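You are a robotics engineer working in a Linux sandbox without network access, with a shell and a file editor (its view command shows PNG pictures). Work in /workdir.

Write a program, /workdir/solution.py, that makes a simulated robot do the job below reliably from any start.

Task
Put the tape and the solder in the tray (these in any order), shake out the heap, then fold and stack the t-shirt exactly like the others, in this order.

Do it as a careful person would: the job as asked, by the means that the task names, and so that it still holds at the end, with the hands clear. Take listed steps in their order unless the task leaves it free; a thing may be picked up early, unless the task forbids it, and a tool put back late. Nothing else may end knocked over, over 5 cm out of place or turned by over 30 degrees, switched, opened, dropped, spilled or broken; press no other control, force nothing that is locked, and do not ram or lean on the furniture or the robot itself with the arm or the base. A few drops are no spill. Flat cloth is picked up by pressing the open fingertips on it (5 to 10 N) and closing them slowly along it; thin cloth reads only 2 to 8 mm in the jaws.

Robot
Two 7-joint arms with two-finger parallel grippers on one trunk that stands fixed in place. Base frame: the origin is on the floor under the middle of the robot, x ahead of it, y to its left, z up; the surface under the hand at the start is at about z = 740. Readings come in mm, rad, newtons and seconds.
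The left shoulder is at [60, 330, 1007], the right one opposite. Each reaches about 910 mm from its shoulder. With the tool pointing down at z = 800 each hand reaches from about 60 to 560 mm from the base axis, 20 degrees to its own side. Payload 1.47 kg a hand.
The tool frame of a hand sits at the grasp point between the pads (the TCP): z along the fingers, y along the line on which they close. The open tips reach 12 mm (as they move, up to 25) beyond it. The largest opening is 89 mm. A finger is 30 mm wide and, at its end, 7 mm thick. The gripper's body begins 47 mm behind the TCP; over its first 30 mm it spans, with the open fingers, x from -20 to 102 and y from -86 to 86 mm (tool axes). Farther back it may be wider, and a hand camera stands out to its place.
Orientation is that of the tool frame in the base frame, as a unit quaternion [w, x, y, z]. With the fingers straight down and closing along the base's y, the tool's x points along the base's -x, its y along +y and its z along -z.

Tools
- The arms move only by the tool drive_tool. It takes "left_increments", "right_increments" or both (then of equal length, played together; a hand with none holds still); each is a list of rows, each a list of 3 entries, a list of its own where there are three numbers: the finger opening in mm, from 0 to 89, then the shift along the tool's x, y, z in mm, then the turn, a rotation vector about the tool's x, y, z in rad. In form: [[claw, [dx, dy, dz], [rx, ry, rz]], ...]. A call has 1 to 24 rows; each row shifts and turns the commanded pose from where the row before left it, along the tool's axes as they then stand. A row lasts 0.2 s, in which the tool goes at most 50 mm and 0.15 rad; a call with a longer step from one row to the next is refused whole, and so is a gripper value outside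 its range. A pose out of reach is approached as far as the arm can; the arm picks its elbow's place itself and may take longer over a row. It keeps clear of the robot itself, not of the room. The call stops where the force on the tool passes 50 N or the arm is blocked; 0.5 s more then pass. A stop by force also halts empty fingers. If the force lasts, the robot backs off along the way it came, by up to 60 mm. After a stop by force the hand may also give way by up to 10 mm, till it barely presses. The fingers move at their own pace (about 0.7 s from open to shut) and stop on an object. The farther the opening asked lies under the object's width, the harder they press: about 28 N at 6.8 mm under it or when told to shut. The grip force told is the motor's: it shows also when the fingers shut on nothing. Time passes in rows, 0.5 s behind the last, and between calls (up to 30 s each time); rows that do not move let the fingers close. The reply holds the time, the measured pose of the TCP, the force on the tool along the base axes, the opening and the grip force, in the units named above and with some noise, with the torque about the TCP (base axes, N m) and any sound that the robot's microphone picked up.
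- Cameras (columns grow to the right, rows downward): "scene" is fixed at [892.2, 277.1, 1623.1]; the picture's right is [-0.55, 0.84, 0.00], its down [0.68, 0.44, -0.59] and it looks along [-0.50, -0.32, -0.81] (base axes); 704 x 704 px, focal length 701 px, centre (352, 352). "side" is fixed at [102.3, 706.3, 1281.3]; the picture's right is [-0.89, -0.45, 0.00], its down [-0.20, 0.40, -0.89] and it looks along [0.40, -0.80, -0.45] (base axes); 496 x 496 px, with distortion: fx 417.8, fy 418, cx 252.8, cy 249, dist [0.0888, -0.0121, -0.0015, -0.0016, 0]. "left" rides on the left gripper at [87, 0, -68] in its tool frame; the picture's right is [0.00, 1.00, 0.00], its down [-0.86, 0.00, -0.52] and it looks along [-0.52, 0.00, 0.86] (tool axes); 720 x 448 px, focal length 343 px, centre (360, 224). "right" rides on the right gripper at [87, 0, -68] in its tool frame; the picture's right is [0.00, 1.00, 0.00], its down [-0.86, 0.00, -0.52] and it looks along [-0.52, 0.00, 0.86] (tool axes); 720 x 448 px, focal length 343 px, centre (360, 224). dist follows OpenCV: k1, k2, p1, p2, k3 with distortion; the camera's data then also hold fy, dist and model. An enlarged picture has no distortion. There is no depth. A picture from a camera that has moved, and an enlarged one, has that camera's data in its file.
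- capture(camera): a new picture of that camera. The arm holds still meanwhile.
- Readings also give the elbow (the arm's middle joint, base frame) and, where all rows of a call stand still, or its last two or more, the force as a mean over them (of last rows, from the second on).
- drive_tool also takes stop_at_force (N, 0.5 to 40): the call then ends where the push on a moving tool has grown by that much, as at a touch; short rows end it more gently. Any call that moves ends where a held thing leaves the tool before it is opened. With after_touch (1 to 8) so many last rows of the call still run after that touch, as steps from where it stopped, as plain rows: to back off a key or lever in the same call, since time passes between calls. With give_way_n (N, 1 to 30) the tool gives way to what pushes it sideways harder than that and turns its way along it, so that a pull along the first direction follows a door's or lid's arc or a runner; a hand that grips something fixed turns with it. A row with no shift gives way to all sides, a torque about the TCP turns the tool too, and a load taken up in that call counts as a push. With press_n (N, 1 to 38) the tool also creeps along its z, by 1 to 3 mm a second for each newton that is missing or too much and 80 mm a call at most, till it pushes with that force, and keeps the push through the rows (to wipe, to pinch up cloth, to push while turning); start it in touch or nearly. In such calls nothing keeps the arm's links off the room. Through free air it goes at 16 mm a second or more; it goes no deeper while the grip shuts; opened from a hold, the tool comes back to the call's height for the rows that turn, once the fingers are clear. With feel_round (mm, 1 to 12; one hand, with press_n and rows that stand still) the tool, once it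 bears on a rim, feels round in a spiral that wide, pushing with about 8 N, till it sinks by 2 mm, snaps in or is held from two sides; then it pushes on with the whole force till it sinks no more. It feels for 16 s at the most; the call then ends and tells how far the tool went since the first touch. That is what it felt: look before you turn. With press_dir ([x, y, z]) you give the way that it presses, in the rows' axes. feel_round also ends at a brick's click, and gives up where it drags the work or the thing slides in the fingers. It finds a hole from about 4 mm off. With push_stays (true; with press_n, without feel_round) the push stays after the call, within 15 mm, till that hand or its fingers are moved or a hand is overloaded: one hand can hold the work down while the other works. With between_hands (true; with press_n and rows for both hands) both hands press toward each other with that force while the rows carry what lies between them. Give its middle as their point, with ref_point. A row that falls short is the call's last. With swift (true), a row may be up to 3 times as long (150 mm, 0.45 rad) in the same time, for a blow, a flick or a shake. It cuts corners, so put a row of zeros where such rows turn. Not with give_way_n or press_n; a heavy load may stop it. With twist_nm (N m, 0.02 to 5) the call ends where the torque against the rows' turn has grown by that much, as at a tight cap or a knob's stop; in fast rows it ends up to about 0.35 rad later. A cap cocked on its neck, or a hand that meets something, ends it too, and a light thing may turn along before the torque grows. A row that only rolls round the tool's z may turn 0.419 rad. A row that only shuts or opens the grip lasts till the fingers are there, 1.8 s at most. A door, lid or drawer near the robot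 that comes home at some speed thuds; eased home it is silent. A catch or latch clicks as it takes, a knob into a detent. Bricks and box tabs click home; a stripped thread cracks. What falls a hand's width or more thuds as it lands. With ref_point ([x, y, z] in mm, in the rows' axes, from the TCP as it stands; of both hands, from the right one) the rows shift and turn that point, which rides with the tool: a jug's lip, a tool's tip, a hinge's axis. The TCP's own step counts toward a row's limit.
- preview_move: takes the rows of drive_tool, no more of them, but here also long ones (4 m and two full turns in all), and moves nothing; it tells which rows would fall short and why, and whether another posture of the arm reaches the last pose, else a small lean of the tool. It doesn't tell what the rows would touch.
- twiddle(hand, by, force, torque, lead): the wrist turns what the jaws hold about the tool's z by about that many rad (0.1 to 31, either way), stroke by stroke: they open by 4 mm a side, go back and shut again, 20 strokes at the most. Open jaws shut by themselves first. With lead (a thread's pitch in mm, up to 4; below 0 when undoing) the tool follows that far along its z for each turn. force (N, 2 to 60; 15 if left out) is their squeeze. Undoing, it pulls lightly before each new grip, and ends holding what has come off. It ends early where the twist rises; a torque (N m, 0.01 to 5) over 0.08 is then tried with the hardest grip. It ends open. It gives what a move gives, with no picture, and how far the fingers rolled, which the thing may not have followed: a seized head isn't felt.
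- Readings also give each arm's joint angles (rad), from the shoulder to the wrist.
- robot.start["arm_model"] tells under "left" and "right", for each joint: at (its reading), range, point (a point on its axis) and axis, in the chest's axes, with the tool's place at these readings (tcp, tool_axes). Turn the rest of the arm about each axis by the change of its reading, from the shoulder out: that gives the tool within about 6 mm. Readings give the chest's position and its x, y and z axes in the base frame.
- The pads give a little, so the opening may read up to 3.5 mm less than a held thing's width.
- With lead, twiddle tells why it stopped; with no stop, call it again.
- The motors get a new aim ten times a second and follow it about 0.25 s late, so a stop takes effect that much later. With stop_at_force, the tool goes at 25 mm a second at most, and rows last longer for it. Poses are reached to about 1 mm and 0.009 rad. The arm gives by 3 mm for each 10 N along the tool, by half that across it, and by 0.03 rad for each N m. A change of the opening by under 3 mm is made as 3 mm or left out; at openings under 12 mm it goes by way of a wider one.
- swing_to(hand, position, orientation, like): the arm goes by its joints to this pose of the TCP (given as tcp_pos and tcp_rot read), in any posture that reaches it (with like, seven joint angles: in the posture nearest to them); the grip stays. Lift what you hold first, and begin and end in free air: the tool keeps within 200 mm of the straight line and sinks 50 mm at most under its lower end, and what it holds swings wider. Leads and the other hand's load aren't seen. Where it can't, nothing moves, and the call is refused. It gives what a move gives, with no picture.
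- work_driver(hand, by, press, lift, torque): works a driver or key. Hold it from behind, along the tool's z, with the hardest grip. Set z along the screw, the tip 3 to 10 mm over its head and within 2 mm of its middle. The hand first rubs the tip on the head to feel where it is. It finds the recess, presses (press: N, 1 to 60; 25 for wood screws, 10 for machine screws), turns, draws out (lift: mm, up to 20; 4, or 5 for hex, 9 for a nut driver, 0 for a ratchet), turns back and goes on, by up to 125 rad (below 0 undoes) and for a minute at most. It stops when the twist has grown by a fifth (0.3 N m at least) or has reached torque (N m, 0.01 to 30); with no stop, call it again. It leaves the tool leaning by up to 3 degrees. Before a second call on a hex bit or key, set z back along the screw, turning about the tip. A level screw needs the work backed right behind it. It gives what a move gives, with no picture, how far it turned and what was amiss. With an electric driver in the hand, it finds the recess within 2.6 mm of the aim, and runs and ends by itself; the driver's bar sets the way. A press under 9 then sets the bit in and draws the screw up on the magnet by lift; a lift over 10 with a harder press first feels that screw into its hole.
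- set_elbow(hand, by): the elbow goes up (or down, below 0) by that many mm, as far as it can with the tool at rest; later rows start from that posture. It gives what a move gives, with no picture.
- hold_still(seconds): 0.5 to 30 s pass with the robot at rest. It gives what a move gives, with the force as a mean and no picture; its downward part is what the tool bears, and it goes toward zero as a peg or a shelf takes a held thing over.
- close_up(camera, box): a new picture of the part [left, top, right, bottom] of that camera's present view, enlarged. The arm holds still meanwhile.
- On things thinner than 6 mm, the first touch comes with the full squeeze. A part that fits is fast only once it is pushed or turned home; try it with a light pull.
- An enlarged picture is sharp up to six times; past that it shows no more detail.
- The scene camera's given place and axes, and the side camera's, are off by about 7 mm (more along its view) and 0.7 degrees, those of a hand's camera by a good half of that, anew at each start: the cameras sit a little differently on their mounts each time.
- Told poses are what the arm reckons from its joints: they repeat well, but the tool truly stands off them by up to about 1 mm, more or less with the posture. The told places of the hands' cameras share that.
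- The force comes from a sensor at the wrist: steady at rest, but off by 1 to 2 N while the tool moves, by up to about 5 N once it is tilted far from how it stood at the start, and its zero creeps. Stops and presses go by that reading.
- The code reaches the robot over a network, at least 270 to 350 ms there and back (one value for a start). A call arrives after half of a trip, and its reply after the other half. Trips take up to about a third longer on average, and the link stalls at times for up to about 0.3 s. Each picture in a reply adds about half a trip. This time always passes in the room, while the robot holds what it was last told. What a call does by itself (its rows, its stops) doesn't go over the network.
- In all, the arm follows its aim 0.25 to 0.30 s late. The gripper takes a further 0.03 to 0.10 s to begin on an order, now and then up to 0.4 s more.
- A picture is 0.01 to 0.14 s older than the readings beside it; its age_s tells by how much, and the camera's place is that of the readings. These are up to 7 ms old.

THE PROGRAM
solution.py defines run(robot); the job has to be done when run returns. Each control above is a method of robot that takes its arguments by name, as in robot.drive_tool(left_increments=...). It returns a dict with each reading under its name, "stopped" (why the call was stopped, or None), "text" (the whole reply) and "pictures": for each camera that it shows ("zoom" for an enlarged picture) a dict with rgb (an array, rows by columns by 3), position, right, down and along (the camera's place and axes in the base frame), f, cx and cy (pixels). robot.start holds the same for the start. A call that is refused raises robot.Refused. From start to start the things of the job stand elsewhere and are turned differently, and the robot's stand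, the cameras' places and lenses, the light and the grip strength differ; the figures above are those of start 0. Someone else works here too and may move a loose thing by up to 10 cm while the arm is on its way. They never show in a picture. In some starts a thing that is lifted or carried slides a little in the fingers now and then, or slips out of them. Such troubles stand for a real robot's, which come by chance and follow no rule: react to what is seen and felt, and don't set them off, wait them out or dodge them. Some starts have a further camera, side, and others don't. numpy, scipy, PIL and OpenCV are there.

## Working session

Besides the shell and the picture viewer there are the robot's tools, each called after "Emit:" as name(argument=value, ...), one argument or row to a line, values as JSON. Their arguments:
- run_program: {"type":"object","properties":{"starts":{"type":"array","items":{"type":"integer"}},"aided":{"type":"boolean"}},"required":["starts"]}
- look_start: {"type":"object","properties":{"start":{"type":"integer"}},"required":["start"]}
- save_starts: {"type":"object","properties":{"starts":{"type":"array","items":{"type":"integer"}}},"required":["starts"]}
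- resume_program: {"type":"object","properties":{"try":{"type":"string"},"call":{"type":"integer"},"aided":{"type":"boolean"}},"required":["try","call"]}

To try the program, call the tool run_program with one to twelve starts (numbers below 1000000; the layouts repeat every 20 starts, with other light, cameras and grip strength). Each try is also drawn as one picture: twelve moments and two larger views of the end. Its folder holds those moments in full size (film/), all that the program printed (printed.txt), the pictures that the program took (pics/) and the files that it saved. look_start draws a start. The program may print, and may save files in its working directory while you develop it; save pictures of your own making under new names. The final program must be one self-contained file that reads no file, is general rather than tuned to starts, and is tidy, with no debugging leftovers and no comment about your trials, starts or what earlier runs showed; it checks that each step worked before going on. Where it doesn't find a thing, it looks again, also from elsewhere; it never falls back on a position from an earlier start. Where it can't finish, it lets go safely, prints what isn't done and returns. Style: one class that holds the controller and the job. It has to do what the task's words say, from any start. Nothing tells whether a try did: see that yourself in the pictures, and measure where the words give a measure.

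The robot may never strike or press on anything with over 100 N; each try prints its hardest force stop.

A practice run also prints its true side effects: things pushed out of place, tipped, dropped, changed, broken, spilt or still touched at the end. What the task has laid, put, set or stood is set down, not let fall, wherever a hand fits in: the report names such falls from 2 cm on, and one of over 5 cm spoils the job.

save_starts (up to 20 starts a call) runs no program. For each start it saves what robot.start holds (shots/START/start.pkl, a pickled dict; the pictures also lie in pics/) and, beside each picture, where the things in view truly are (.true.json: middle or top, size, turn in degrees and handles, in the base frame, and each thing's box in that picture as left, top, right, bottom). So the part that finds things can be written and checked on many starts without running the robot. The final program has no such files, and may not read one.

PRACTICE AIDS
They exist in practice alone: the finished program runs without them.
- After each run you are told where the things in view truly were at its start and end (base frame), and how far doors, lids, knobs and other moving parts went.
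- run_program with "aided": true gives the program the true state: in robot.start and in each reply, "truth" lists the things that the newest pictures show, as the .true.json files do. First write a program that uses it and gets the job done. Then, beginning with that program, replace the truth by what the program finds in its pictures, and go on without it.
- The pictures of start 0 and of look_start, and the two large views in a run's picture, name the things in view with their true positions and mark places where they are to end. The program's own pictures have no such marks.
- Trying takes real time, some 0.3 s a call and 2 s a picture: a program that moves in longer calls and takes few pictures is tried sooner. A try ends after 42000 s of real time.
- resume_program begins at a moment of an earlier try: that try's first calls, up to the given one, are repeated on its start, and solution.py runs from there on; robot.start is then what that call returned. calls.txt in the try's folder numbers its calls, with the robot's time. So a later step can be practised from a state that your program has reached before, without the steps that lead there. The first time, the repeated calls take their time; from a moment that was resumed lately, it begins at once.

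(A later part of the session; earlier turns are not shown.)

```bash
cd /workdir; sed -n 420,760p dev/job.py
```

```text
        return self.hull(np.vstack([corners, eye[:2] + (corners - eye[:2]) * (eye[2] - TABLE) / (eye[2] - TABLE - 45)]))

    @staticmethod
    def placed(points, shape):
        """Where points of the pattern lie for a shape: x, y, heading, and a crease's heading and distance."""
        points = np.asarray(points, float) - [0, 350]
        beyond = np.maximum(points @ unit(shape[3]) - shape[4], 0)
        return turned(points - 2 * beyond[..., None] * unit(shape[3]), shape[2]) + shape[:2]

    @staticmethod
    def on_shirt(points, shape):
        """How far points lie across from the middle and up from the hem of a flat shape."""
        return np.moveaxis(turned(points - shape[:2], -shape[2]) + [0, 350], -1, 0)

    def layers(self, shape, corner, cell, size):
        """How many plies (0 to 2) of a shape lie over each cell of a raster."""
        half = np.array(list(PATTERN.values()), float)
        ring = np.vstack([half, half[::-1] * [-1, 1], half[:1]])
        beyond = (ring - [0, 350]) @ unit(shape[3]) - shape[4]
        plies = np.zeros(size, np.uint8)
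        for side in (beyond, -beyond):
            part = []
            for k in range(len(ring) - 1):
                if side[k] > 0:
                    part.append(ring[k])
                if side[k] * side[k + 1] < 0:
                    part.append(ring[k] + (ring[k + 1] - ring[k]) * side[k] / (side[k] - side[k + 1]))
            if part:
                pixels = np.round((self.placed(part, shape) - corner)[:, ::-1] / cell * 16).astype(np.int32)
                plies += cv2.fillPoly(np.zeros(size, np.uint8), [pixels], 1, shift=4)
        return plies

    def fit_shape(self, mask):
        """The pattern, creased once at the most, that best matches a mask, and how well (0 to 1)."""
        coarse = mask[::3, ::3]
        cell = 3 * CELL
        seen = (PLAN[::3, ::3, 0] > NEAR_EDGE) | coarse

        def rings(image):
            centre = np.array(ndimage.center_of_mass(image))
            polar = cv2.warpPolar(image.astype(np.float32), (28, 72), tuple(centre[::-1]), 560 / cell,
                                  cv2.INTER_LINEAR + cv2.WARP_FILL_OUTLIERS)
            return centre * cell, polar * np.sqrt(np.arange(28) + 0.5)

        def misfit(shape):
            model = (self.layers(shape, ORIGIN, cell, coarse.shape) > 0) & seen
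            return 1 - (model & coarse).sum() / (model | coarse).sum()

        middle, target = rings(coarse)
        guesses = []
        for crease in [(0, 600)] + [(angle, far) for angle in np.arange(0.1, 360, 10) for far in range(10, 330, 28)]:
            centre, polar = rings(self.layers(np.array([0, 0, 0, *crease]), np.full(2, -600), cell, (200, 200)) > 0)
            match = np.fft.irfft((np.fft.rfft(polar, axis=0) * np.fft.rfft(target, axis=0).conj()).sum(1))
            angle = 5 * np.argmax(match)
            place = ORIGIN + middle - turned(centre - 600, angle)
            guesses.append(((polar ** 2).sum() - 2 * match.max(), np.array([*place, angle, *crease])))
        flat = guesses[0][1]
        guesses = [flat] + [shape for _, shape in sorted(guesses, key=lambda guess: guess[0])[:12]]
        fits = [optimize.minimize(misfit, shape, method="Nelder-Mead", options={
            "initial_simplex": shape + np.vstack([np.zeros(5), np.diag([15, 15, 4, 6, 20])]), "maxfev": 220})
            for shape in guesses]
        best = min(fits[1:], key=lambda fit: fit.fun)
        best = fits[0] if fits[0].fun < best.fun + 0.015 else best
        return best.x, 1 - best.fun

    def tip_near(self, mask, point, outward, radius=70):
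        """The corner of a mask near a point that juts out most in a direction."""
        edge = self.outline(mask)
        edge = edge[norm(edge - point) < max(radius, norm(edge - point).min() + 20)]
        return edge[np.argmax(edge @ unit(outward))]

    def tips(self, mask):
        """All the corners that jut out of a mask."""
        edge = self.outline(mask)
        disc = cv2.getStructuringElement(cv2.MORPH_ELLIPSE, (45, 45))
        fill = cv2.filter2D(mask.astype(np.float32), -1, disc / disc.sum(), borderType=cv2.BORDER_CONSTANT)
        fill = fill[tuple(((edge - ORIGIN) / CELL).astype(int).T)]
        return edge[(fill == ndimage.minimum_filter1d(fill, 51, mode="wrap")) & (fill < max(0.42, fill.min() + 0.05))]

    @staticmethod
    def inside(mask, tip, inset):
        """The point that lies some way into the cloth from a corner, and the heading of that way."""
        cloth = PLAN[mask]
        into = heading(cloth[norm(cloth - tip) < 45].mean(0) - tip)
        return tip + unit(into) * inset, into

    def sleeve_ends(self, mask, shape):
        """The tips of those sleeves of a shape that lie out in the open, with no other cloth over or under them."""
        flat = self.layers(np.array([0, 0, 0, 0, 900]), np.full(2, -420), 14, (60, 60))
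        pattern = np.argwhere(flat) * 14 + [-420, -70]
        lying, tips, ends = self.placed(pattern, shape), self.tips(mask), []
        for side in (1, -1):
            cuff = np.array(PATTERN["cuff"]) * [side, 1]
            off = norm(tips - self.placed(cuff, shape))
            tip = tips[np.argmin(off)]
            if off.min() < 95 and np.all(norm(pattern[norm(lying - tip) < 22] - cuff) < 190):
                ends.append(tip)
        return ends

    def survey(self):
        """Raise both empty hands over the table and see how the shirt lies."""
        views = {"left": ([440, 150, 1290], -10, 38), "right": ([440, -210, 1290], 0, 38)}
        with self.trying("looking"):
            self.go({hand: (point, tool(*lean), 0) for hand, (point, *lean) in views.items()}, step=90, swift=True)
        for hand in HANDS:
            wound = np.any(abs(np.array(self.now[hand + "_joint angles"])[[0, 4, 5, 6]] - [0, 0, 1.3, 0]) > 1)
            if wound or norm(self.pos(hand) - views[hand][0]) > 25:
                self.swing(hand, *views[hand])
        self.call("hold_still", seconds=0.5)
        return self.shirt_mask([self.picture(hand) for hand in HANDS])

    def find_pile(self, z=PILE_TOP - 10):
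        """Measure the pile from above, at the height of its outline: middle, heading of the collar, length and width."""
        around = np.array([530, -670]) if self.pile is None else self.pile[0]
        for place in (at(around - [45, 0], 1210), at(around - [120, 0], 1280), [450, -520, 1290], [460, -680, 1270]):
            self.move("right", place, tool(0, 32), 89, step=90, swift=True)
            mask = self.plan(self.picture("right"), "cloth", z) > 0.5
            for blob in self.blobs(ndimage.binary_opening(mask, iterations=3), 3):
                blob = ndimage.binary_fill_holes(blob)
                centre, size, angle = cv2.minAreaRect(self.outline(blob).astype(np.float32))
                if (260 < min(size) < 350 and 340 < max(size) < 440 and blob.sum() * CELL ** 2 > 0.78 * np.prod(size)
                        and centre[1] < -280):
                    self.pile = (np.array(centre), wrap(angle, 90), np.array([max(size), min(size)]))
                    return self.pile
        raise Trouble("the pile was not found")

    # ---------------------------------------------------------------- handling cloth

    def pinch_lean(self, hand, point, along):
        """Azimuth and tilt that reach a point on the table with the fingers closing most nearly across a heading."""
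        bearing = self.bearing(hand, point)
        least = 0 if SIDE[hand] * point[1] > -60 or point[0] > 520 else 30 if SIDE[hand] * point[1] > -200 else 35
        options = [(bearing + turn, tilt) for tilt in range(least, 60, 5) for turn in range(-150, 151, 5)
                   if abs(turn) <= (45 if least else 90 if tilt else 150)
                   and self.stretch(hand, *self.touching(point, bearing + turn, tilt, 40)[:2]) < 634]
        if not options:
            raise Trouble(f"the {hand} hand cannot reach the cloth")
        return min(options, key=lambda lean: abs(wrap(lean[0] - along, 180)) + 0.05 * abs(wrap(lean[0] - along))
                   + lean[1] + 0.02 * abs(lean[0] - bearing))

    @staticmethod
    def touching(point, azimuth, tilt, opening, lift=0.0):
        """The pose in which the fingertips stand on a point of the table, or some way above it."""
        length, (cosine, sine) = tip_length(opening), unit(tilt)
        back = (length + 0.4 * max(lift - 30, 0)) * sine - 10 * min(1, tilt / 15)
        return at(point - unit(azimuth) * back, TABLE + lift + length * cosine + 15 * sine), tool(azimuth, tilt), opening

    def pinch(self, grips, opening=50, lift=0.0, drift=None, before=(), over=110):
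        """Pinch up the cloth at {hand: (point, heading of the fingers' broad side)}.

        A hand with a drift moves that way as it shuts, so that its finger on that side leaves the cloth where it is."""
        leans = {hand: self.pinch_lean(hand, *grip) for hand, grip in grips.items()}

        def leg(width, above):
            return {hand: self.touching(grips[hand][0] + (drift or {}).get(hand, 0) * (opening - width) / 2,
                                        *leans[hand], width, lift + above) for hand in grips}

        approach = [*before, dict(leg(opening, over), step=90)]
        if len(grips) == 2:
            self.go(*approach, swift=True)
            for hand in HANDS:
                if abs(self.now[hand + "_joint angles"][0]) > 1.9:
                    self.move(hand, self.pos(hand) + at(unit(self.bearing(hand, self.pos(hand))) * -60, 150))
                    self.swing(hand, self.pos(hand), *leans[hand])
            approach = approach[-1:]
        for deeper in (0, 2):
            self.go(*approach, dict(leg(opening, 12), step=40), *(leg(opening * part, -deeper) for part in (1, 0.5, 0)),
                    swift=True)
            grips = {hand: grip for hand, grip in grips.items() if self.width(hand) < THINNEST}
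            if not grips:
                return
            approach = [leg(0, 25)] + [leg(opening, 25)] * 3
        self.check_hold(*grips)

    def check_hold(self, *hands):
        for hand in hands:
            if self.width(hand) < THINNEST:
                raise Trouble(f"the {hand} hand holds no cloth")

    @staticmethod
    def in_reach(hand, point):
        """A point on the table, brought straight toward the robot if the hand cannot pinch that far out."""
        ahead = np.sqrt(max(REACH ** 2 - (point[1] - SHOULDER[hand][1]) ** 2, 0))
        return np.array([min(point[0], SHOULDER[hand][0] + ahead), point[1]])

    def let_go(self, *hands, sweep=(0, 0)):
        """Open and rise; a sweep of the opening fingers wipes the pinched ridge flat."""
        ends = {hand: self.pos(hand) + at(sweep, 4) for hand in hands}
        self.go({hand: (self.pos(hand) + [0, 0, 4], None, 30) for hand in hands},
                {hand: (ends[hand] + [0, 0, 4], None, 30) for hand in hands} | {"step": 20},
                {hand: (ends[hand] + [0, 0, 50] - self.axes(hand)[:, 2] * 50, None, 40) for hand in hands})

    def set_down(self):
        """Bring what is still held down onto the table, and let go there."""
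        holding = [hand for hand in HANDS if self.claw[hand] == 0 and THINNEST <= self.width(hand) < 30]
        for hand in HANDS:
            if hand not in holding:
                with self.trying("setting down"):
                    self.move(hand, self.pos(hand) + [0, 0, 30], opening=40)
                    if holding and max(self.pos(other)[2] for other in holding) > 830:
                        self.move(hand, [420, 420 * SIDE[hand], 1150], tool(0, 30), step=90, swift=True)
        if not holding:
            return
        middle = np.mean([self.pos(hand) for hand in holding], 0)
        if middle[2] > 830 or middle[0] < NEAR_EDGE + 60:
            places = [{hand: self.pos(hand) - middle + [x, 20, z] for hand in holding}
                      for x, z in ((430, max(middle[2], 1150)), (560, 950), (680, TABLE + 45))]
            with self.trying("setting down"):
                self.go(*({hand: (point, self.easy(hand, point), None) for hand, point in place.items()}
                          for place in places), step=60, swift=True)
        with self.trying("setting down"):
            self.let_go(*holding)

    def both(self, left, right, least=0, **extra):
        return dict(left=(left, self.easy("left", left, least), None),
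                    right=(right, self.easy("right", right, least), None), **extra)

    @staticmethod
    def shakes(points, count):
        """Legs that jerk the hands down from their points and up again."""
        return [dict({hand: (np.asarray(point) - [0, 0, drop], None, None) for hand, point in points.items()}, step=140)
                for drop in (110, 0) * count]

    def tauten(self, most):
        """Draw the hands apart until the cloth between them is taut; gives their distance."""
        left, right = self.pos("left"), self.pos("right")
        apart = (left - right) / norm(left - right) * most / 2
        self.go({"left": (left + apart, None, None), "right": (right - apart, None, None)}, step=6, stop_at_force=2.5)
        self.check_hold(*HANDS)
        return norm(self.pos("left") - self.pos("right"))

    def between(self, start, end, count, least=0):
        """Legs that take both hands from one pair of points to another."""
        start, end = np.array(start, float), np.array(end, float)
        return [self.both(*(start + (end - start) * part), least) for part in np.arange(1, count + 1) / count]

    # ---------------------------------------------------------------- shaking out

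    def loose_corners(self, mask, sleeves):
        """Corners to hang the shirt by, the best first: free sleeves, then what juts out of a heap or lies nearest."""
        tips, edge, shoulder = self.tips(mask), self.outline(mask), SHOULDER["right"][:2]
        heaped = mask.sum() * CELL ** 2 < 100000
        tips = tips[np.argsort(-norm(tips - PLAN[mask].mean(0)) if heaped else tips[:, 0])]
        corners = []
        for tip in [*sorted(sleeves, key=lambda sleeve: sleeve[0]), *tips]:
            if (norm(tip - shoulder) < 810 and tip[0] > NEAR_EDGE + 5 and tip[1] < 365
                    and all(norm(tip - other) > 60 for other in corners)):
                corners.append(tip)
        edge = edge[edge[:, 0] > NEAR_EDGE + 20]
        return corners + [edge[np.argmin(norm(edge - shoulder))]] * 2

    def shake_loose(self, mask, tip):
        """Hang the shirt by a corner, take its lowest corner too, shake it and lay it down between them."""
        point, into = self.inside(mask, tip, 20)
        bearing = self.bearing("right", point)
        self.move("left", [420, 400, 1150], tool(0, 30), 60, step=90, swift=True)
        self.pinch({"right": (point, bearing + wrap(into - bearing, 180))}, 60)
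        start, top, low = self.pos("right") + [0, 0, 150], np.array([480, 0, 1580]), np.array([480, -440, 940])
        side = np.array([450, 170, 1530])
        rise = [start + (top - start) * part for part in (0, 0.33, 0.66, 1)]
        fall = [side + (low - side) * part for part in (0, 0.33, 0.66, 1)]
        self.go(*({"right": (point, self.easy("right", point), None), "step": 80} for point in rise),
                *self.shakes({"right": top}, 3), swift=True)
        self.check_hold("right")
        self.go(*({"right": (point, self.easy("right", point, 20), None), "step": 55} for point in fall),
                {"left": ([480, 170, 1120], tool(-25, 32), 60), "step": 90}, swift=True)
        mask, _ = self.shirt_mask([self.picture("left")])
        edge = self.outline(mask)
        tip = edge[np.argmax(edge[:, 1])]
        length = norm(tip - low[:2]) + low[2] - TABLE
        self.pinch({"left": self.inside(mask, tip, 16)}, 44)
        half = np.array([0, np.clip(length - 170, 300, 640) / 2, 0])
        middle = np.array([480, -110, 1230])
        self.go(*self.between([self.pos(hand) for hand in HANDS], [middle + half, middle - half], 2), step=80, swift=True)
        half[1] = self.tauten(260) / 2 - 8
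        near, far = np.array([330, -110, 1190]), np.array([760, -110, TABLE + 38])
        self.go(self.both(middle + half, middle - half), *self.shakes({"left": middle + half, "right": middle - half}, 2),
                self.both(near + half, near - half),
                *self.between([near + half, near - half], [far + half, far - half], 3), step=60, swift=True)
        self.let_go(*HANDS)

    def pinch_pair(self, points, opening=40):
        """Pinch two points, the first with the left hand, closing along the line between them."""
        along = heading(points[0] - points[1]) - 90
        self.pinch({hand: (point, along) for hand, point in zip(HANDS, points)}, opening, -1)

    def span(self):
        """Middle, heading and half length of the line from the right hand to the left, and how each is turned to it."""
        left, right = (self.pos(hand) for hand in HANDS)
        across = 90 + wrap(heading(left - right) - 90)
        twists = {hand: wrap(heading(self.axes(hand)[:, 1]) + 180 - across) for hand in HANDS}
        return (left + right) / 2, across, norm(left - right) / 2, twists

    def pair(self, middle, across, radius, twists, **extra):
        """A leg that has the hands on both sides of a middle, turned along with the line between them."""
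        points = {hand: np.asarray(middle) + at(unit(across) * radius * SIDE[hand], 0) for hand in HANDS}
        return dict({hand: (point, self.easy(hand, point, 0, across - 90 + twists[hand]), None)
                     for hand, point in points.items()}, **extra)

    def hoist(self, top, goal, reach):
        """Legs that lift what both hands hold to a top, turning the line between them to a heading."""
        start, across, radius, twists = self.span()
        return [self.pair(start + (top - start) * part, goal + (across - goal) * rest,
                          reach + (radius - 8 - reach) * rest ** 2, twists)
                for part, rest in ((0.1, 1), (0.3, 0.75), (0.5, 0.5), (0.75, 0.25), (1, 0))]

    def change_hands(self, radius):
        """Set the two corners down one behind the other, and take each with the other hand."""
        _, across, _, twists = self.span()
        near = 1 if across > 90 else -1
        goal = 90 + 90 * near
        end, top = np.array([545, 0, TABLE + 34]), np.array([-55, 190 * near, 480])
        self.go(*self.hoist(end + top, goal - 20 * near, 175),
                *(self.pair(end + top * [part, part, part ** 2], goal - 20 * near * part ** 2,
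                            radius + (175 - radius) * part, twists) for part in (0.66, 0.33, 0)), step=70, swift=True)
        self.check_hold(*HANDS)
        points = [self.pos(hand)[:2] + self.axes(hand)[:2, 2] * 20 + [0, 8 * near] for hand in HANDS[::-1]]
        self.let_go(*HANDS)
        self.go({hand: (self.pos(hand) + [0, 170 * SIDE[hand], 20], None, None) for hand in HANDS},
                {hand: (at(point + [0, 170 * SIDE[hand]], 880), tool(0, 10), None) for hand, point in zip(HANDS, points)},
                step=100, swift=True)
        self.pinch_pair(points, 50)

    def take_sleeves(self, points):
        """Take both sleeves, the first with the left hand; where the arms would cross, by a change of hands."""
        if points[0][1] - points[1][1] > -60 and all(
                norm(point - SHOULDER[hand][:2]) < REACH for hand, point in zip(HANDS, points)):
            self.pinch_pair(points, 44)
        else:
            self.pinch_pair(points[::-1], 44)
            self.change_hands(225)

    def shake(self, top, reach):
        """Lift the shirt by two corners and draw it taut; gives legs that shake it, and a maker of further legs."""
        twists = self.span()[3]
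        self.go(*self.hoist(top, 90, reach), step=80, swift=True)
        radius = self.tauten(240) / 2 - 5

        def leg(x, z, step):
            return self.pair([x, MIDLINE, z], 90, radius, twists, step=step)
```

```bash
cd /workdir; sed -n 760,1050p dev/job.py; cat dev/devjob.py; cat dev/sol_full.py; cat dev/brief.sh
```

```text
        return radius, leg, [leg(*top[::2], 50), *self.shakes({hand: top + [0, radius * SIDE[hand], 0] for hand in HANDS}, 2)]

    def lay_out(self):
        """Shake the shirt by its cuffs and lay it toward the robot; gives the corners of its hem."""
        _, leg, shakes = self.shake(np.array([520, MIDLINE, 1440]), 260)
        self.go(*shakes, leg(670, 1420, 52), leg(820, 1380, 54), leg(825, 1330, 55), leg(800, 1260, 80),
                leg(650, 1130, 70), leg(480, 950, 85), leg(400, TABLE + 36, 60), swift=True)
        self.check_hold(*HANDS)
        self.let_go(*HANDS)
        return self.hem_grips(self.survey()[0])

    def hem_grips(self, mask):
        hem = np.percentile(PLAN[mask][:, 0], 97)
        tips = [self.tip_near(mask, [hem, MIDLINE + 240 * side], 45 * side, 120) for side in (1, -1)]
        if np.any(abs(tips[0] - tips[1] - [0, 470]) > [130, 80]):
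            raise Trouble("the corners of the hem do not lie free")
        return [self.in_reach(hand, self.inside(mask, tip, 24)[0]) for hand, tip in zip(HANDS, tips)]

    def drape(self):
        """Shake the shirt by its hem, let it hang before the table and draw it up over the edge like a tablecloth."""
        radius, leg, shakes = self.shake(np.array([340, MIDLINE, 1470]), 195)
        way = ((240, 1290), (420, 1220), (590, 1060), (730, 880))
        ends = [np.array([HEM - 26, MIDLINE + SIDE[hand] * radius]) for hand in HANDS]
        leans = [self.pinch_lean(hand, end, 0) for hand, end in zip(HANDS, ends)]
        self.go(*shakes, leg(240, 1470, 25), *(leg(x, z, 45) for x, z in way),
                *({hand: self.touching(end, *lean, 0, lift) for hand, end, lean in zip(HANDS, ends, leans)}
                  for lift in (25, 6)), step=40, swift=True)
        self.check_hold(*HANDS)
        self.let_go(*HANDS)

    def flat_shape(self, mask):
        """The shape of the shirt if it lies flat and straight, hem away, with at most its sleeves' ends turned in."""
        if mask.sum() * CELL ** 2 < 295000:
            return None
        shape = np.array([HEM - 350, MIDLINE, 90, 0, 900])
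        for _ in range(2):
            across, up = self.on_shirt(self.outline(mask), shape)
            sides = [(abs(up - 190) < 150) & (across * side > 0) for side in (1, -1)]
            hem = (abs(across) < 120) & (up < 150)
            if min(part.sum() for part in sides + [hem]) < 60:
                return None
            slope, offset = np.mean([np.polyfit(up[part], across[part], 1) for part in sides], 0)
            middle = 350 + np.median(up[hem])
            shape = np.array([*self.placed([offset + slope * middle, middle], shape), shape[2] - np.degrees(slope), 0, 900])
        across, up = self.on_shirt(PLAN, shape)
        model = self.layers(shape, ORIGIN, CELL, mask.shape) > 0
        sleeves = model & (abs(across) > PATTERN["armpit"][0]) & (up > 350)
        wrong = (model != mask) & (PLAN[..., 0] > NEAR_EDGE) & ~sleeves
        smooth = ndimage.distance_transform_edt(wrong).max() * CELL < 21
        in_place = abs(shape[2] - 90) < 6 and np.all(abs(self.placed([0, 0], shape) - [HEM - 8, MIDLINE]) < 32)
        return shape if smooth and in_place and min(across[mask].max(), -across[mask].min()) > 260 else None

    def face_down(self, shape, letters):
        """Whether the part of a shape that is not turned over by its crease shows the shirt's back."""
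        print_turned_over = np.array([0, 140]) @ unit(shape[3]) > shape[4]
        return (letters > 1500) == print_turned_over

    def shake_out(self):
        """Shake the shirt out until it lies ready for folding, face down; gives its mask and its shape."""
        troubled, misses = False, 0
        for _ in range(24):
            mask, letters = self.survey()
            shape = self.flat_shape(mask)
            if shape is not None and letters < 1500:
                return mask, shape
            shape, match = self.fit_shape(mask) if shape is None else (shape, 1)
            sleeves = self.sleeve_ends(mask, shape) if match > 0.75 else []
            try:
                if match > 0.86 and len(sleeves) == 2 and norm(sleeves[0] - sleeves[1]) > 560 and not troubled:
                    order = 1 if self.face_down(shape, letters) else -1
                    self.take_sleeves([self.inside(mask, tip, 20)[0] for tip in sleeves[::order]])
                    self.pinch_pair(self.lay_out(), 44)
                    self.drape()
                    misses = 0
                else:
                    misses += 1
                    self.shake_loose(mask, self.loose_corners(mask, sleeves)[misses % 2 if misses > 2 else 0])
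                troubled = False
            except Trouble as trouble:
                print(f"shaking out: {trouble}")
                troubled = True
                self.set_down()
        raise Trouble("the shirt would not lie flat")

    # ---------------------------------------------------------------- folding

    def turn_over(self, starts, ends, leans, lift=8, most=300):
        """Carry what the hands hold from its starts to its ends, just so high that the cloth below hangs slack."""
        legs = []
        for part, rise in ((0.5, 0.46), (0.66, 0.34), (1, 0)):
            legs.append({})
            for hand, end in ends.items():
                start, (goal, axes, _) = at(starts[hand], TABLE + 30), self.touching(end, *leans[hand], 0, lift)
                turn = Rotation.from_matrix(self.axes(hand).T @ axes).as_rotvec() * part ** 2
                legs[-1][hand] = (start + (goal - start) * part + [0, 0, min(most, rise * norm(goal - start))],
                                  self.axes(hand) @ Rotation.from_rotvec(turn).as_matrix(), None)
        self.go(*legs, step=40)
        self.check_hold(*ends)

    def fold_side(self, mask, shape, side):
        """Fold a side of the flat shirt in, with its sleeve, by the corner of the hem and the sleeve's end."""
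        far, near = HANDS[::side]
        out, up = unit(shape[2]) * side, unit(shape[2] + 90)
        sleeve = self.tip_near(mask, self.placed([320 * side, 520], shape), heading(out + 0.4 * up), 90)
        corner = self.tip_near(mask, self.placed([PATTERN["hem"][0] * side, 0], shape), heading(out - up))
        grips = {far: corner - out * 12 + up * 20, near: self.inside(mask, sleeve, 18)[0]}
        ends = {hand: grips[hand] + out * (2 * (CREASES[0] - (grips[hand] - shape[:2]) @ out) + slack)
                for hand, slack in ((far, 0), (near, 58))}
        nearer = self.in_reach(far, ends[far]) - ends[far]
        grips[far], ends[far] = grips[far] + nearer, ends[far] + nearer
        self.pinch({near: (grips[near], heading(out))}, 40,
                   before=[{near: ([400, -40 * side, 950], tool(80 * side, 5), None), "step": 90}], over=70)
        way = [{near: (at(grips[near] + (ends[near] - grips[near]) * part, TABLE + z), tool(heading(out), 40), None)}
               for part, z in ((0.17, 85), (0.34, 100), (0.5, 85))]
        self.pinch({far: (grips[far], shape[2] - 90)}, 40, -1.5, {far: -out}, way)
        self.call("set_elbow", hand=far, by=100)
        self.turn_over(grips, ends, {far: self.pinch_lean(far, ends[far], shape[2] - 90), near: (heading(out), 22)},
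                       most=105)
        self.let_go(far, sweep=-out * 10)
        aside = np.array([640, 260 * side, 1000])
        self.move(far, aside, self.easy(far, aside), step=90, swift=True)
        self.let_go(near)

    def fold_hem(self, mask, shape, slant):
        """Fold the lower part of the narrowed shirt up onto its shoulders, about a line that has the hem's slant."""
        up, grips, drift, ends = unit(shape[2] + 90), {}, {}, {}
        for hand in HANDS:
            out = unit(shape[2]) * SIDE[hand]
            tip = self.tip_near(mask, self.placed([SIDE[hand] * FOLDED[1] / 2, 0], shape), heading(out - up))
            grips[hand], drift[hand] = self.in_reach(hand, tip - out * 14 + up * 18), -out
            across, above = self.on_shirt(grips[hand], shape)
            ends[hand] = grips[hand] - out * 18 + up * 2 * (CREASES[1] + slant * across - above)
        self.pinch({hand: (grips[hand], shape[2] - 90) for hand in HANDS}, 44, 1, drift)
        self.turn_over({hand: self.pos(hand) for hand in HANDS}, ends, {hand: (shape[2] - 90, 10) for hand in HANDS}, 30)
        self.let_go(*HANDS)

    def side_edge(self, mask, shape, side):
        """How far from the shirt's middle its edge runs on one side: at the least, typically and at the most."""
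        across, up = self.on_shirt(self.outline(mask), shape)
        return np.percentile(side * across[(side * across > 60) & (up > 60) & (up < 570)], [5, 50, 98])

    def fold(self, mask, shape):
        """Fold the flat shirt to the size of those on the pile; gives its mask."""
        across, up = self.on_shirt(self.outline(mask), shape)
        hem = (abs(across) < 200) & (up < 100)
        slant = np.polyfit(across[hem], up[hem], 1)[0]
        for side in (1, -1):
            self.fold_side(mask, shape, side)
            mask, _ = self.survey()
            least, _, most = self.side_edge(mask, shape, side) - FOLDED[1] / 2
            if least < -45 or most > 26:
                raise Trouble("a side did not fold straight")
        self.fold_hem(mask, shape, slant)
        mask, _ = self.survey()
        if mask.sum() * CELL ** 2 > 1.1 * np.prod(FOLDED):
            raise Trouble("the hem did not fold over")
        return mask

    # ---------------------------------------------------------------- stacking

    def push_pile(self, goal, goal_angle):
        """Push the pile by its side, with both fingertips, until it is seen at the goal."""
        for attempt in range(7):
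            centre, angle, size = self.find_pile()
            way = goal - centre
            if norm(way) < 18 + attempt:
                return
            slant = wrap(heading(way) - angle, 90)
            inward = heading(way) - slant
            depth = FOLDED[int(abs(wrap(inward - angle, 180)) > 45)] / 2
            end = goal - way / norm(way) * (80 if norm(way) > 150 else 0)
            turn = np.clip(goal_angle - angle, -norm(way) / 18, norm(way) / 18)
            # On the wall's side the hand leans over the pile; elsewhere its tips reach in under the top shirt.
            if abs(inward - 90) < 45:
                lean, low, clear = tool(0, -18) @ Rotation.from_euler("x", -6, degrees=True).as_matrix(), 28, 2 * attempt - 3
            else:
                lean, low, clear = tool(180, -10), 23, 35

            def behind(middle, turn, gap, lift):
                point = middle - turned([depth + 19 + gap, depth * np.tan(np.radians(slant))], inward + turn)
                axes = Rotation.from_euler("z", inward + turn, degrees=True).as_matrix() @ lean
                return {"right": (at(point, TABLE + low + lift), axes, 76)}

            with self.trying("pile"):
                self.go(behind(centre, 0, -120, 240), behind(centre, 0, clear, 100), behind(centre, 0, clear, 55))
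                if not self.go(behind(centre, 0, clear, 25), step=8, stop_at_force=4):
                    raise Trouble("the fingers met something")
                self.go(behind(centre, 0, clear, 0), behind(centre, 0, 0, 0), behind(end, turn, 0, 0),
                        behind(end, turn, 20, 0), dict(behind(end, turn, 20, 130), step=48), step=22)
                self.pile = (end, angle + turn, size)
        raise Trouble("the pile could not be brought to its place")

    def stack(self, mask):
        """Hang the folded shirt by its fold and lay it onto the pile, the collar first."""
        cloth, points = PLAN[mask], []
        for hand in HANDS:
            tip = self.tip_near(mask, cloth.mean(0) + [170, 140 * SIDE[hand]], 45 * SIDE[hand], 120)
            y = SIDE[hand] * (np.max(SIDE[hand] * cloth[cloth[:, 0] > tip[0] - 35, 1]) - 24)
            points.append(np.array([cloth[abs(cloth[:, 1] - y) < 3, 0].max() - 17, y]))
        across = heading(points[0] - points[1])
        self.pinch({hand: (point, across + 180) for hand, point in zip(HANDS, points)},
                   60, 4, {hand: unit(across + 90) for hand in HANDS})
        start, across, radius, twists = self.span()
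        centre, angle, _ = self.pile
        end = centre - unit(angle) * (FOLDED[0] / 2 - 43)
        legs = [self.pair(start + [-40, 0, 150], across, radius, twists),
                self.pair(at(start[:2] - [20, 0], PILE_TOP + 420), across, radius + 2, twists)]
        for out, height, step in ((335, 410, 36), (335, 360, 12), (280, 315, 20), (185, 222, 25), (85, 125, 25), (0, 45, 25)):
            legs.append(self.pair(at(end + unit(angle) * out, PILE_TOP + height), angle + 90, radius + 2, twists, step=step))
        self.go(*legs)
        self.check_hold(*HANDS)
        self.let_go(*HANDS)

    def flaws(self):
        """Look at the shirt on the pile; names the ways in which it does not lie like the others."""
        centre, angle, _ = self.pile
        self.go({"left": ([440, 150, 1150], tool(-10, 30), None)},
                {"right": (at(centre - [45, 0], 1210), tool(0, 32), 89)}, step=90, swift=True)
        picture = self.picture("right")
        cloth, letters = (self.plan(picture, layer, PILE_TOP + 16) > 0.5 for layer in ("cloth", "letters"))
        mask = ndimage.binary_fill_holes(self.blobs(ndimage.binary_opening(cloth, iterations=3), 1)[0])
        letters = turned(PLAN[letters & ndimage.binary_erosion(mask, iterations=12)] - centre, -angle)
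        if len(letters) < 300:
            return ["its front does not show"]
        edge = turned(self.outline(mask) - centre, -angle)
        low, high = edge.min(0), edge.max(0)
        sides = [np.median(side * edge[(abs(edge[:, 0]) < 140) & (side * edge[:, 1] > 0), 1]) for side in (1, -1)]
        along, across = (np.percentile(letters, 2, 0) + np.percentile(letters, 98, 0)) / 2
        checks = {"it is too long or too wide": np.all(high - low < np.add(FOLDED, 21)),
                  "it juts out over the pile": np.all(np.maximum(high, -low) < np.divide(FOLDED, 2) + 21),
                  "something sticks out": max(high[1] - sides[0], -low[1] - sides[1]) < 14,
                  "its collar is out of place": -35 < along < 25 and abs(across - (sides[0] - sides[1]) / 2) < 20}
        return [flaw for flaw, absent in checks.items() if not absent]

    def clear_pile(self):
        """Lift the shirt off the pile, if it lies there, and put it down on the free part of the table."""
        centre, angle, _ = self.pile
        self.move("left", [420, 420, 1150], tool(0, 30), step=90, swift=True)
        self.pinch({"right": (centre - unit(angle) * 110, angle)}, 70, PILE_TOP - TABLE + 4)
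        top = at(self.pos("right"), 1330)
        self.move("right", top, self.easy("right", top))
        self.set_down()

    # ---------------------------------------------------------------- the job

    def do_shirt(self):
        for patience in range(5, 0, -1):
            fetched = False
            with self.trying("shirt"):
                mask = self.fold(*self.shake_out())
                fetched = True
                self.push_pile(np.array([475, self.outline(mask)[:, 1].min() - 195]), 8)
                self.stack(self.survey()[0])
                flaws = self.flaws()
                if not flaws:
                    return
                raise Trouble(", ".join(flaws))
            self.set_down()
            if fetched and patience > 1:
                with self.trying("shirt"):
                    self.clear_pile()
                self.push_pile(*self.pile_home)
        raise Trouble("the shirt is not neatly folded and stacked")

    def run(self):
        with self.trying("Not done"):
            self.swing("left", [480, 300, 1080], 0, 25)
            self.swing("right", [450, -200, 1100], 20, 25)
            self.stow()
            self.pile_home = self.find_pile()[:2]
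            self.tray_home = self.find_tray(self.tray[0])
            self.slide_tray(*TRAY_PARKED)
            self.do_shirt()
        if self.pile_home:
            with self.trying("Not done"):
                self.push_pile(*self.pile_home)
        if self.tray_home:
            with self.trying("Not done"):
                self.slide_tray(*self.tray_home)


def run(robot):
    Job(robot).run()
import sys,time,pickle,builtins,os
sys.path.insert(0,'/workdir/dev')
import job
from job import *
import show
def log(*a):
    with open('log.txt','a') as f: builtins.print(*a,file=f)
def say(*a): builtins.print(*a); log('##',*a)
job.print=say
def I(v): return np.round(np.asarray(v,float)).astype(int).tolist()
class Dev(Job):
    def __init__(s,robot,load=None):
        super().__init__(robot); s.t0=s.t=time.time(); s.n=0; s.k=0; s.truth=robot.start.get('truth')
        if load:
            s.__dict__.update(pickle.load(open(f'/workdir/runs/{load}/state.pkl','rb'))); s.save()
            for h in HANDS: s.claw[h]=0 if s.width(h)<12 else s.width(h)
    def save(s): pickle.dump({k:getattr(s,k) for k in ('pile','pile_home','tray','tray_home','wood')},open('state.pkl','wb'))
    def call(s,control,**a):
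        r=super().call(control,**a); t=time.time(); s.n+=1; s.truth=r.get('truth') or s.truth
        who=[f.function for f in __import__('inspect').stack()[1:7] if f.function not in('drive','go','move','call','<genexpr>','<listcomp>','drag')][:2]
        if 'left_tcp_pos' in r:
            hands=[h for h in HANDS if h+'_increments' in a or a.get('hand')==h] or HANDS
            extra=[l[:230] for l in r['text'].split('\n') if not l.startswith(('clock','left_','right_','chest','stopped')) and 'allow a turn' not in l]
            log(s.n,'/'.join(who[::-1]),len(a.get(hands[0]+'_increments',[])),'r%.0f(+%.0f) c%.1f'%(t-s.t0,t-s.t,r['clock']),(r['stopped'] or '')[:80],' | '.join('%s%s w%.1f F%s q%s'%(h[0],I(s.pos(h)),s.width(h),I(r[h+'_wrist_force']),np.round(r[h+'_joint angles'],1).tolist()) for h in hands).replace(', ',','),extra or '')
        else:
            log(s.n,control,a,'+%.0f'%(t-s.t))
            for x in r.get('truth') or []:
                if x['name']=='red t-shirt' and x['neck']!=getattr(s,'neck',0): s.neck=x['neck']; log('    ',{k:(I(v) if isinstance(v,list) else v) for k,v in x.items() if k in('own_corners','neck','lies_open','top_z')})
        s.t=t; return r
    def thing(s,name): return [t for t in s.truth or [] if t['name']==name and 'centre' in t]
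    def shirt_mask(s,pics):
        m,L=super().shirt_mask(pics); s.mask=m; s.im=show.rgbplan(s,pics); s.k+=1; s.shape=None; s.pts=[]; s.draw(); log('   mask',s.k,'area',m.sum()*4,'letters',L); return m,L
    def draw(s):
        if hasattr(s,'im'): cv2.imwrite('see%02d.png'%s.k,show.draw(s,s.im,s.mask,s.shape,s.pts))
    def fit_shape(s,m):
        sh,q=super().fit_shape(m); s.shape=sh; s.draw(); log('   fit',I(sh),round(q,3)); return sh,q
    def pinch(s,grips,*a,**k):
        if hasattr(s,'im'): s.pts+=[g[0] for g in grips.values()]; s.draw()
        log('   pinch',{h:(I(g[0]),I(g[1]),I(s.pinch_lean(h,*g))) for h,g in grips.items()},a[:1]); return super().pinch(grips,*a,**k)
    def tauten(s,*a,**k):
        g=super().tauten(*a,**k); log('   taut',g); return g
    def find_pile(s,*a):
        p=super().find_pile(*a); log('   pile',I(p[0]),round(p[1],1),I(p[2]),[(I(t['centre']),t.get('turn')) for t in s.truth or [] if 'folded' in t['name'] and 'centre' in t]); return p
    def side_edge(s,*a):
        e=super().side_edge(*a); log('   edge',a[2],I(e)); return e
    def flat_shape(s,m):
        r=super().flat_shape(m)
        if r is not None: s.shape=r; s.draw(); log('   flat',np.round(r,1).tolist())
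        return r
    def flaws(s):
        f=super().flaws(); log('## stacked',f); return f
    cap=1e9
    def survey(s):
        if s.now['clock']>s.cap: raise Capped
        s.save(); return super().survey()
class Capped(Exception): pass
import sys; sys.path.insert(0,'/workdir/dev')
from devjob import *
def run(robot):
    j=Dev(robot); j.cap=1000; log('start',time.strftime('%H:%M:%S'))
    try: j.run()
    except Capped: log('## capped')
    j.picture('scene'); log('end',time.strftime('%H:%M:%S'))
cd /workdir; for d in runs/$1_*; do echo "== $d"; grep -h "^start\|^end\|mask\|fit\|##\|flat\|taut \|edge\|pile \[\|change_hands/let\|lay_out/let\|drape/let" $d/log.txt | sed -e 's/^[0-9]* \([a-z_]*\)\/let_go.* c\([0-9]*\)\..*/>\1@\2/' -e 's/\(taut [0-9]*\)\..*/\1/' -e 's/ letters \([0-9]*\)\.0/ L\1/' -e 's/ area / /' | cut -c1-${2:-90} | tr '\n' ';' | sed 's/   */ /g; s/, /,/g'; echo; done
```

```bash
cd /workdir; cat dev/neat.py; cat dev/overall2.py; ls runs | tail -50; ls runs/037_* | head -40
```

```text
"""neat.py batch...: geometry of every fold (flat, sides, hem) and the outcome on the pile"""
import sys,re; sys.path.insert(0,'/workdir/dev')
from dataset import *
from over import pile_of
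def fine(p,layer,c,a,z):
    u,v=np.meshgrid(np.arange(-220,220.),np.arange(-250,250.)); P=c+turned(np.stack([v,u],-1),a)
    ray=np.dstack([P,np.full(P.shape[:2],z)])-np.array(p['position']); d=ray@np.array(p['along'])
    mx=p['f']*(ray@np.array(p['right']))/d+p['cx']-.5; my=p['f']*(ray@np.array(p['down']))/d+p['cy']-.5
    return cv2.remap(p[layer].astype(np.float32),mx.astype(np.float32),my.astype(np.float32),cv2.INTER_LINEAR)>.5
def print_of(j,p,c,a,z):
    m=ndimage.binary_fill_holes(fine(p,'cloth',c,a,z)); m=j.blobs(m,1)[0]
    W=np.argwhere(fine(p,'letters',c,a,z)&ndimage.binary_erosion(m,iterations=25))-[250,220]
    if len(W)<300: return m,np.zeros(2),0
    best=max(np.arange(-12,12,.2),key=lambda t:(np.bincount(np.round(turned(W,-t)[:,0]+300).astype(int))**2.).sum())
    return m,(W.max(0)+W.min(0))/2,best
def analyse(d):
    L=open(d+'/log.txt').read(); fs=sorted(glob.glob(d+'/pics/*_left.png')); out=[]
    j=Job(Fake()); n=[float(x) for x in re.findall(r"-?\d+\.?\d*",[l for l in L.split("\n") if l.startswith("   pile [")][0])[:5]]; j.pile=(np.array(n[:2]),n[2],np.array(n[3:5]))
    S=[]
    for f in fs:
        k=int(os.path.basename(f)[:3]); g=f'{d}/pics/{k+1:03d}_right.png'
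        if k and os.path.exists(g):
            a,b=load(f),load(g)
            if a['position'][2]>1200 and b['position'][2]>1200 and abs(b['position'][1]+210)<30:
                try: S.append((k,j.shirt_mask([j.sorted_colours(a,'left'),j.sorted_colours(b,'right')])[0]))
                except Trouble: pass
    near=[(int(os.path.basename(f)[:3]),f) for f in sorted(glob.glob(d+'/pics/*_right.png')) if abs((q:=load(f))['position'][2]-1313)<8 and -470<q['position'][1]<-280]
    for i,(k,m) in enumerate(S[:-3]):
        sh=j.flat_shape(m); ar=[x[1].sum()*4 for x in S[i:i+4]]
        if sh is None or not(150000<ar[2]<195000 and ar[3]<118000): continue
        r={'run':d[5:],'head':sh[2]}
        def line(m,lo,hi,w):
            a,u=j.on_shirt(j.outline(m),sh); s=(abs(a)<w)&(u>lo)&(u<hi); p=np.polyfit(a[s],u[s],1); return np.degrees(p[0]),p[1]
        def edges(m,ups):
            a,u=j.on_shirt(PLAN[m],sh); return np.array([[a[abs(u-x)<8].max(),a[abs(u-x)<8].min()] if (abs(u-x)<8).any() else [0,0] for x in ups])
        r['hem']=line(m,-100,100,200)[0]; r['fold'],r['at']=line(S[i+3][1],200,420,110)
        r['strip']=edges(S[i+2][1],(40,170,300,430,560)); r['pack']=edges(S[i+3][1],(375,460,560))
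        pr=[f for n,f in near if n>S[i+3][0] and (i+5>=len(S) or n<S[i+5][0])][:2]
        if len(pr)==2:
            p0,p1=(j.sorted_colours(load(f),'right') for f in pr); got=pile_of(j,p0)
            if got is not None:
                c,a,sz=got; _,w0,t0=print_of(j,p0,c,a,779); m1,w1,t1=print_of(j,p1,c,a,795)
                Q=np.argwhere(m1)-[250,220]; rows=[Q[Q[:,0]==x][:,1] for x in range(-165,130,5)]; rows=[q for q in rows if len(q)]
                le,ri=np.array([q.max() for q in rows]),np.array([-q.min() for q in rows])
                r.update(tilt=t1-t0,prt=w1-w0,far=Q[:,0].max(),near=-Q[:,0].min(),left=(np.median(le),Q[:,1].max()),right=(np.median(ri),-Q[:,1].min()),rect=sorted(cv2.minAreaRect(Q.astype(np.float32))[1]),pics=pr)
        out.append(r)
    return out
def I(v): return str(np.round(np.asarray(v,float)).astype(int).tolist()).replace(' ','')
if __name__=='__main__':
    F='dev/neat.pkl'; D=pickle.load(open(F,'rb')) if os.path.exists(F) else {}
    for d in sorted(sum((glob.glob('runs/'+b+'*') for b in sys.argv[1:]),[])):
        if d not in D:
            try: D[d]=analyse(d)
            except Exception as e: print(d,'failed',repr(e)); continue
        for r in D[d]:
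            print(r['run'],'head %.1f hem %.1f fold %.1f@%.0f'%(r['head'],r['hem'],r['fold'],r['at']),'mid',I(r['strip'].mean(1)),'w',I(r['strip']@[1,-1]),'pack',I(r['pack'].mean(1)),I(r['pack']@[1,-1]),end=' ')
            print('=> tilt %.1f'%r['tilt'],'print',I(r['prt']),'far',r['far'],'near',r['near'],'L',I(r['left']),'R',I(r['right']),'rect',I(r['rect'])) if 'tilt' in r else print()
    pickle.dump(D,open(F,'wb'))
"""overall2.py out batch...: overlays of every stacking of a batch (from neat.pkl)"""
import sys,pickle; sys.path.insert(0,'/workdir/dev')
from over import *
D=pickle.load(open('dev/neat.pkl','rb')); ims=[];labs=[]
for d in sorted(D):
    if not any(d.startswith('runs/'+b) for b in sys.argv[2:]): continue
    for i,r in enumerate(D[d]):
        if 'pics' not in r or not r['prt'].any() or abs(r['prt']).max()<2.5 and r['near']<175: continue
        j=Job(Fake()); p0,p1=(j.sorted_colours(load(f),'right') for f in r['pics']); c,a,sz=pile_of(j,p0)
        im=frame_view(p1,c,a,790); im=np.clip((im/255.)**1.15*330,0,255).astype(np.uint8)
        for m,col in ((0,(255,255,0)),(25,(0,255,255))):
            h=np.array([186,143])+m; cv2.rectangle(im,(int((220-h[1])/.8),int((250-h[0])/.8)),(int((220+h[1])/.8),int((250+h[0])/.8)),col,1)
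        ims.append(im[20:-20,30:-30]); labs.append(d[5:]+'.%d'%i)
cv2.imwrite(sys.argv[1],mont(ims,5,380,labs))
033_start6
033_start7
033_start8
034_start14
035_start0
035_start1
035_start12
035_start13
035_start14
035_start16
035_start17
035_start19
035_start2
035_start5
035_start7
035_start9
036_start17
037_start1
037_start10
037_start11
037_start13
037_start15
037_start17
037_start18
037_start19
037_start4
037_start5
037_start6
037_start9
038_start1
038_start10
038_start13
038_start19
038_start4
038_start5
038_start6
038_start9
039_start19
040_start0
040_start1
040_start10
040_start12
040_start13
040_start16
040_start17
040_start19
040_start2
040_start5
040_start7
040_start9
runs/037_start1:
calls.txt
film.png
log.txt
printed.txt
see01.png
see02.png
see03.png
see04.png
see05.png
see06.png
see07.png
see08.png
see09.png
see10.png
see11.png
see12.png
see13.png
see14.png
see15.png
see16.png
see17.png
see18.png
see19.png
see20.png
see21.png
see22.png
see23.png
see24.png
see25.png
see26.png
see27.png
see28.png
solution.py
state.pkl

runs/037_start10:
calls.txt
film.png
log.txt
```

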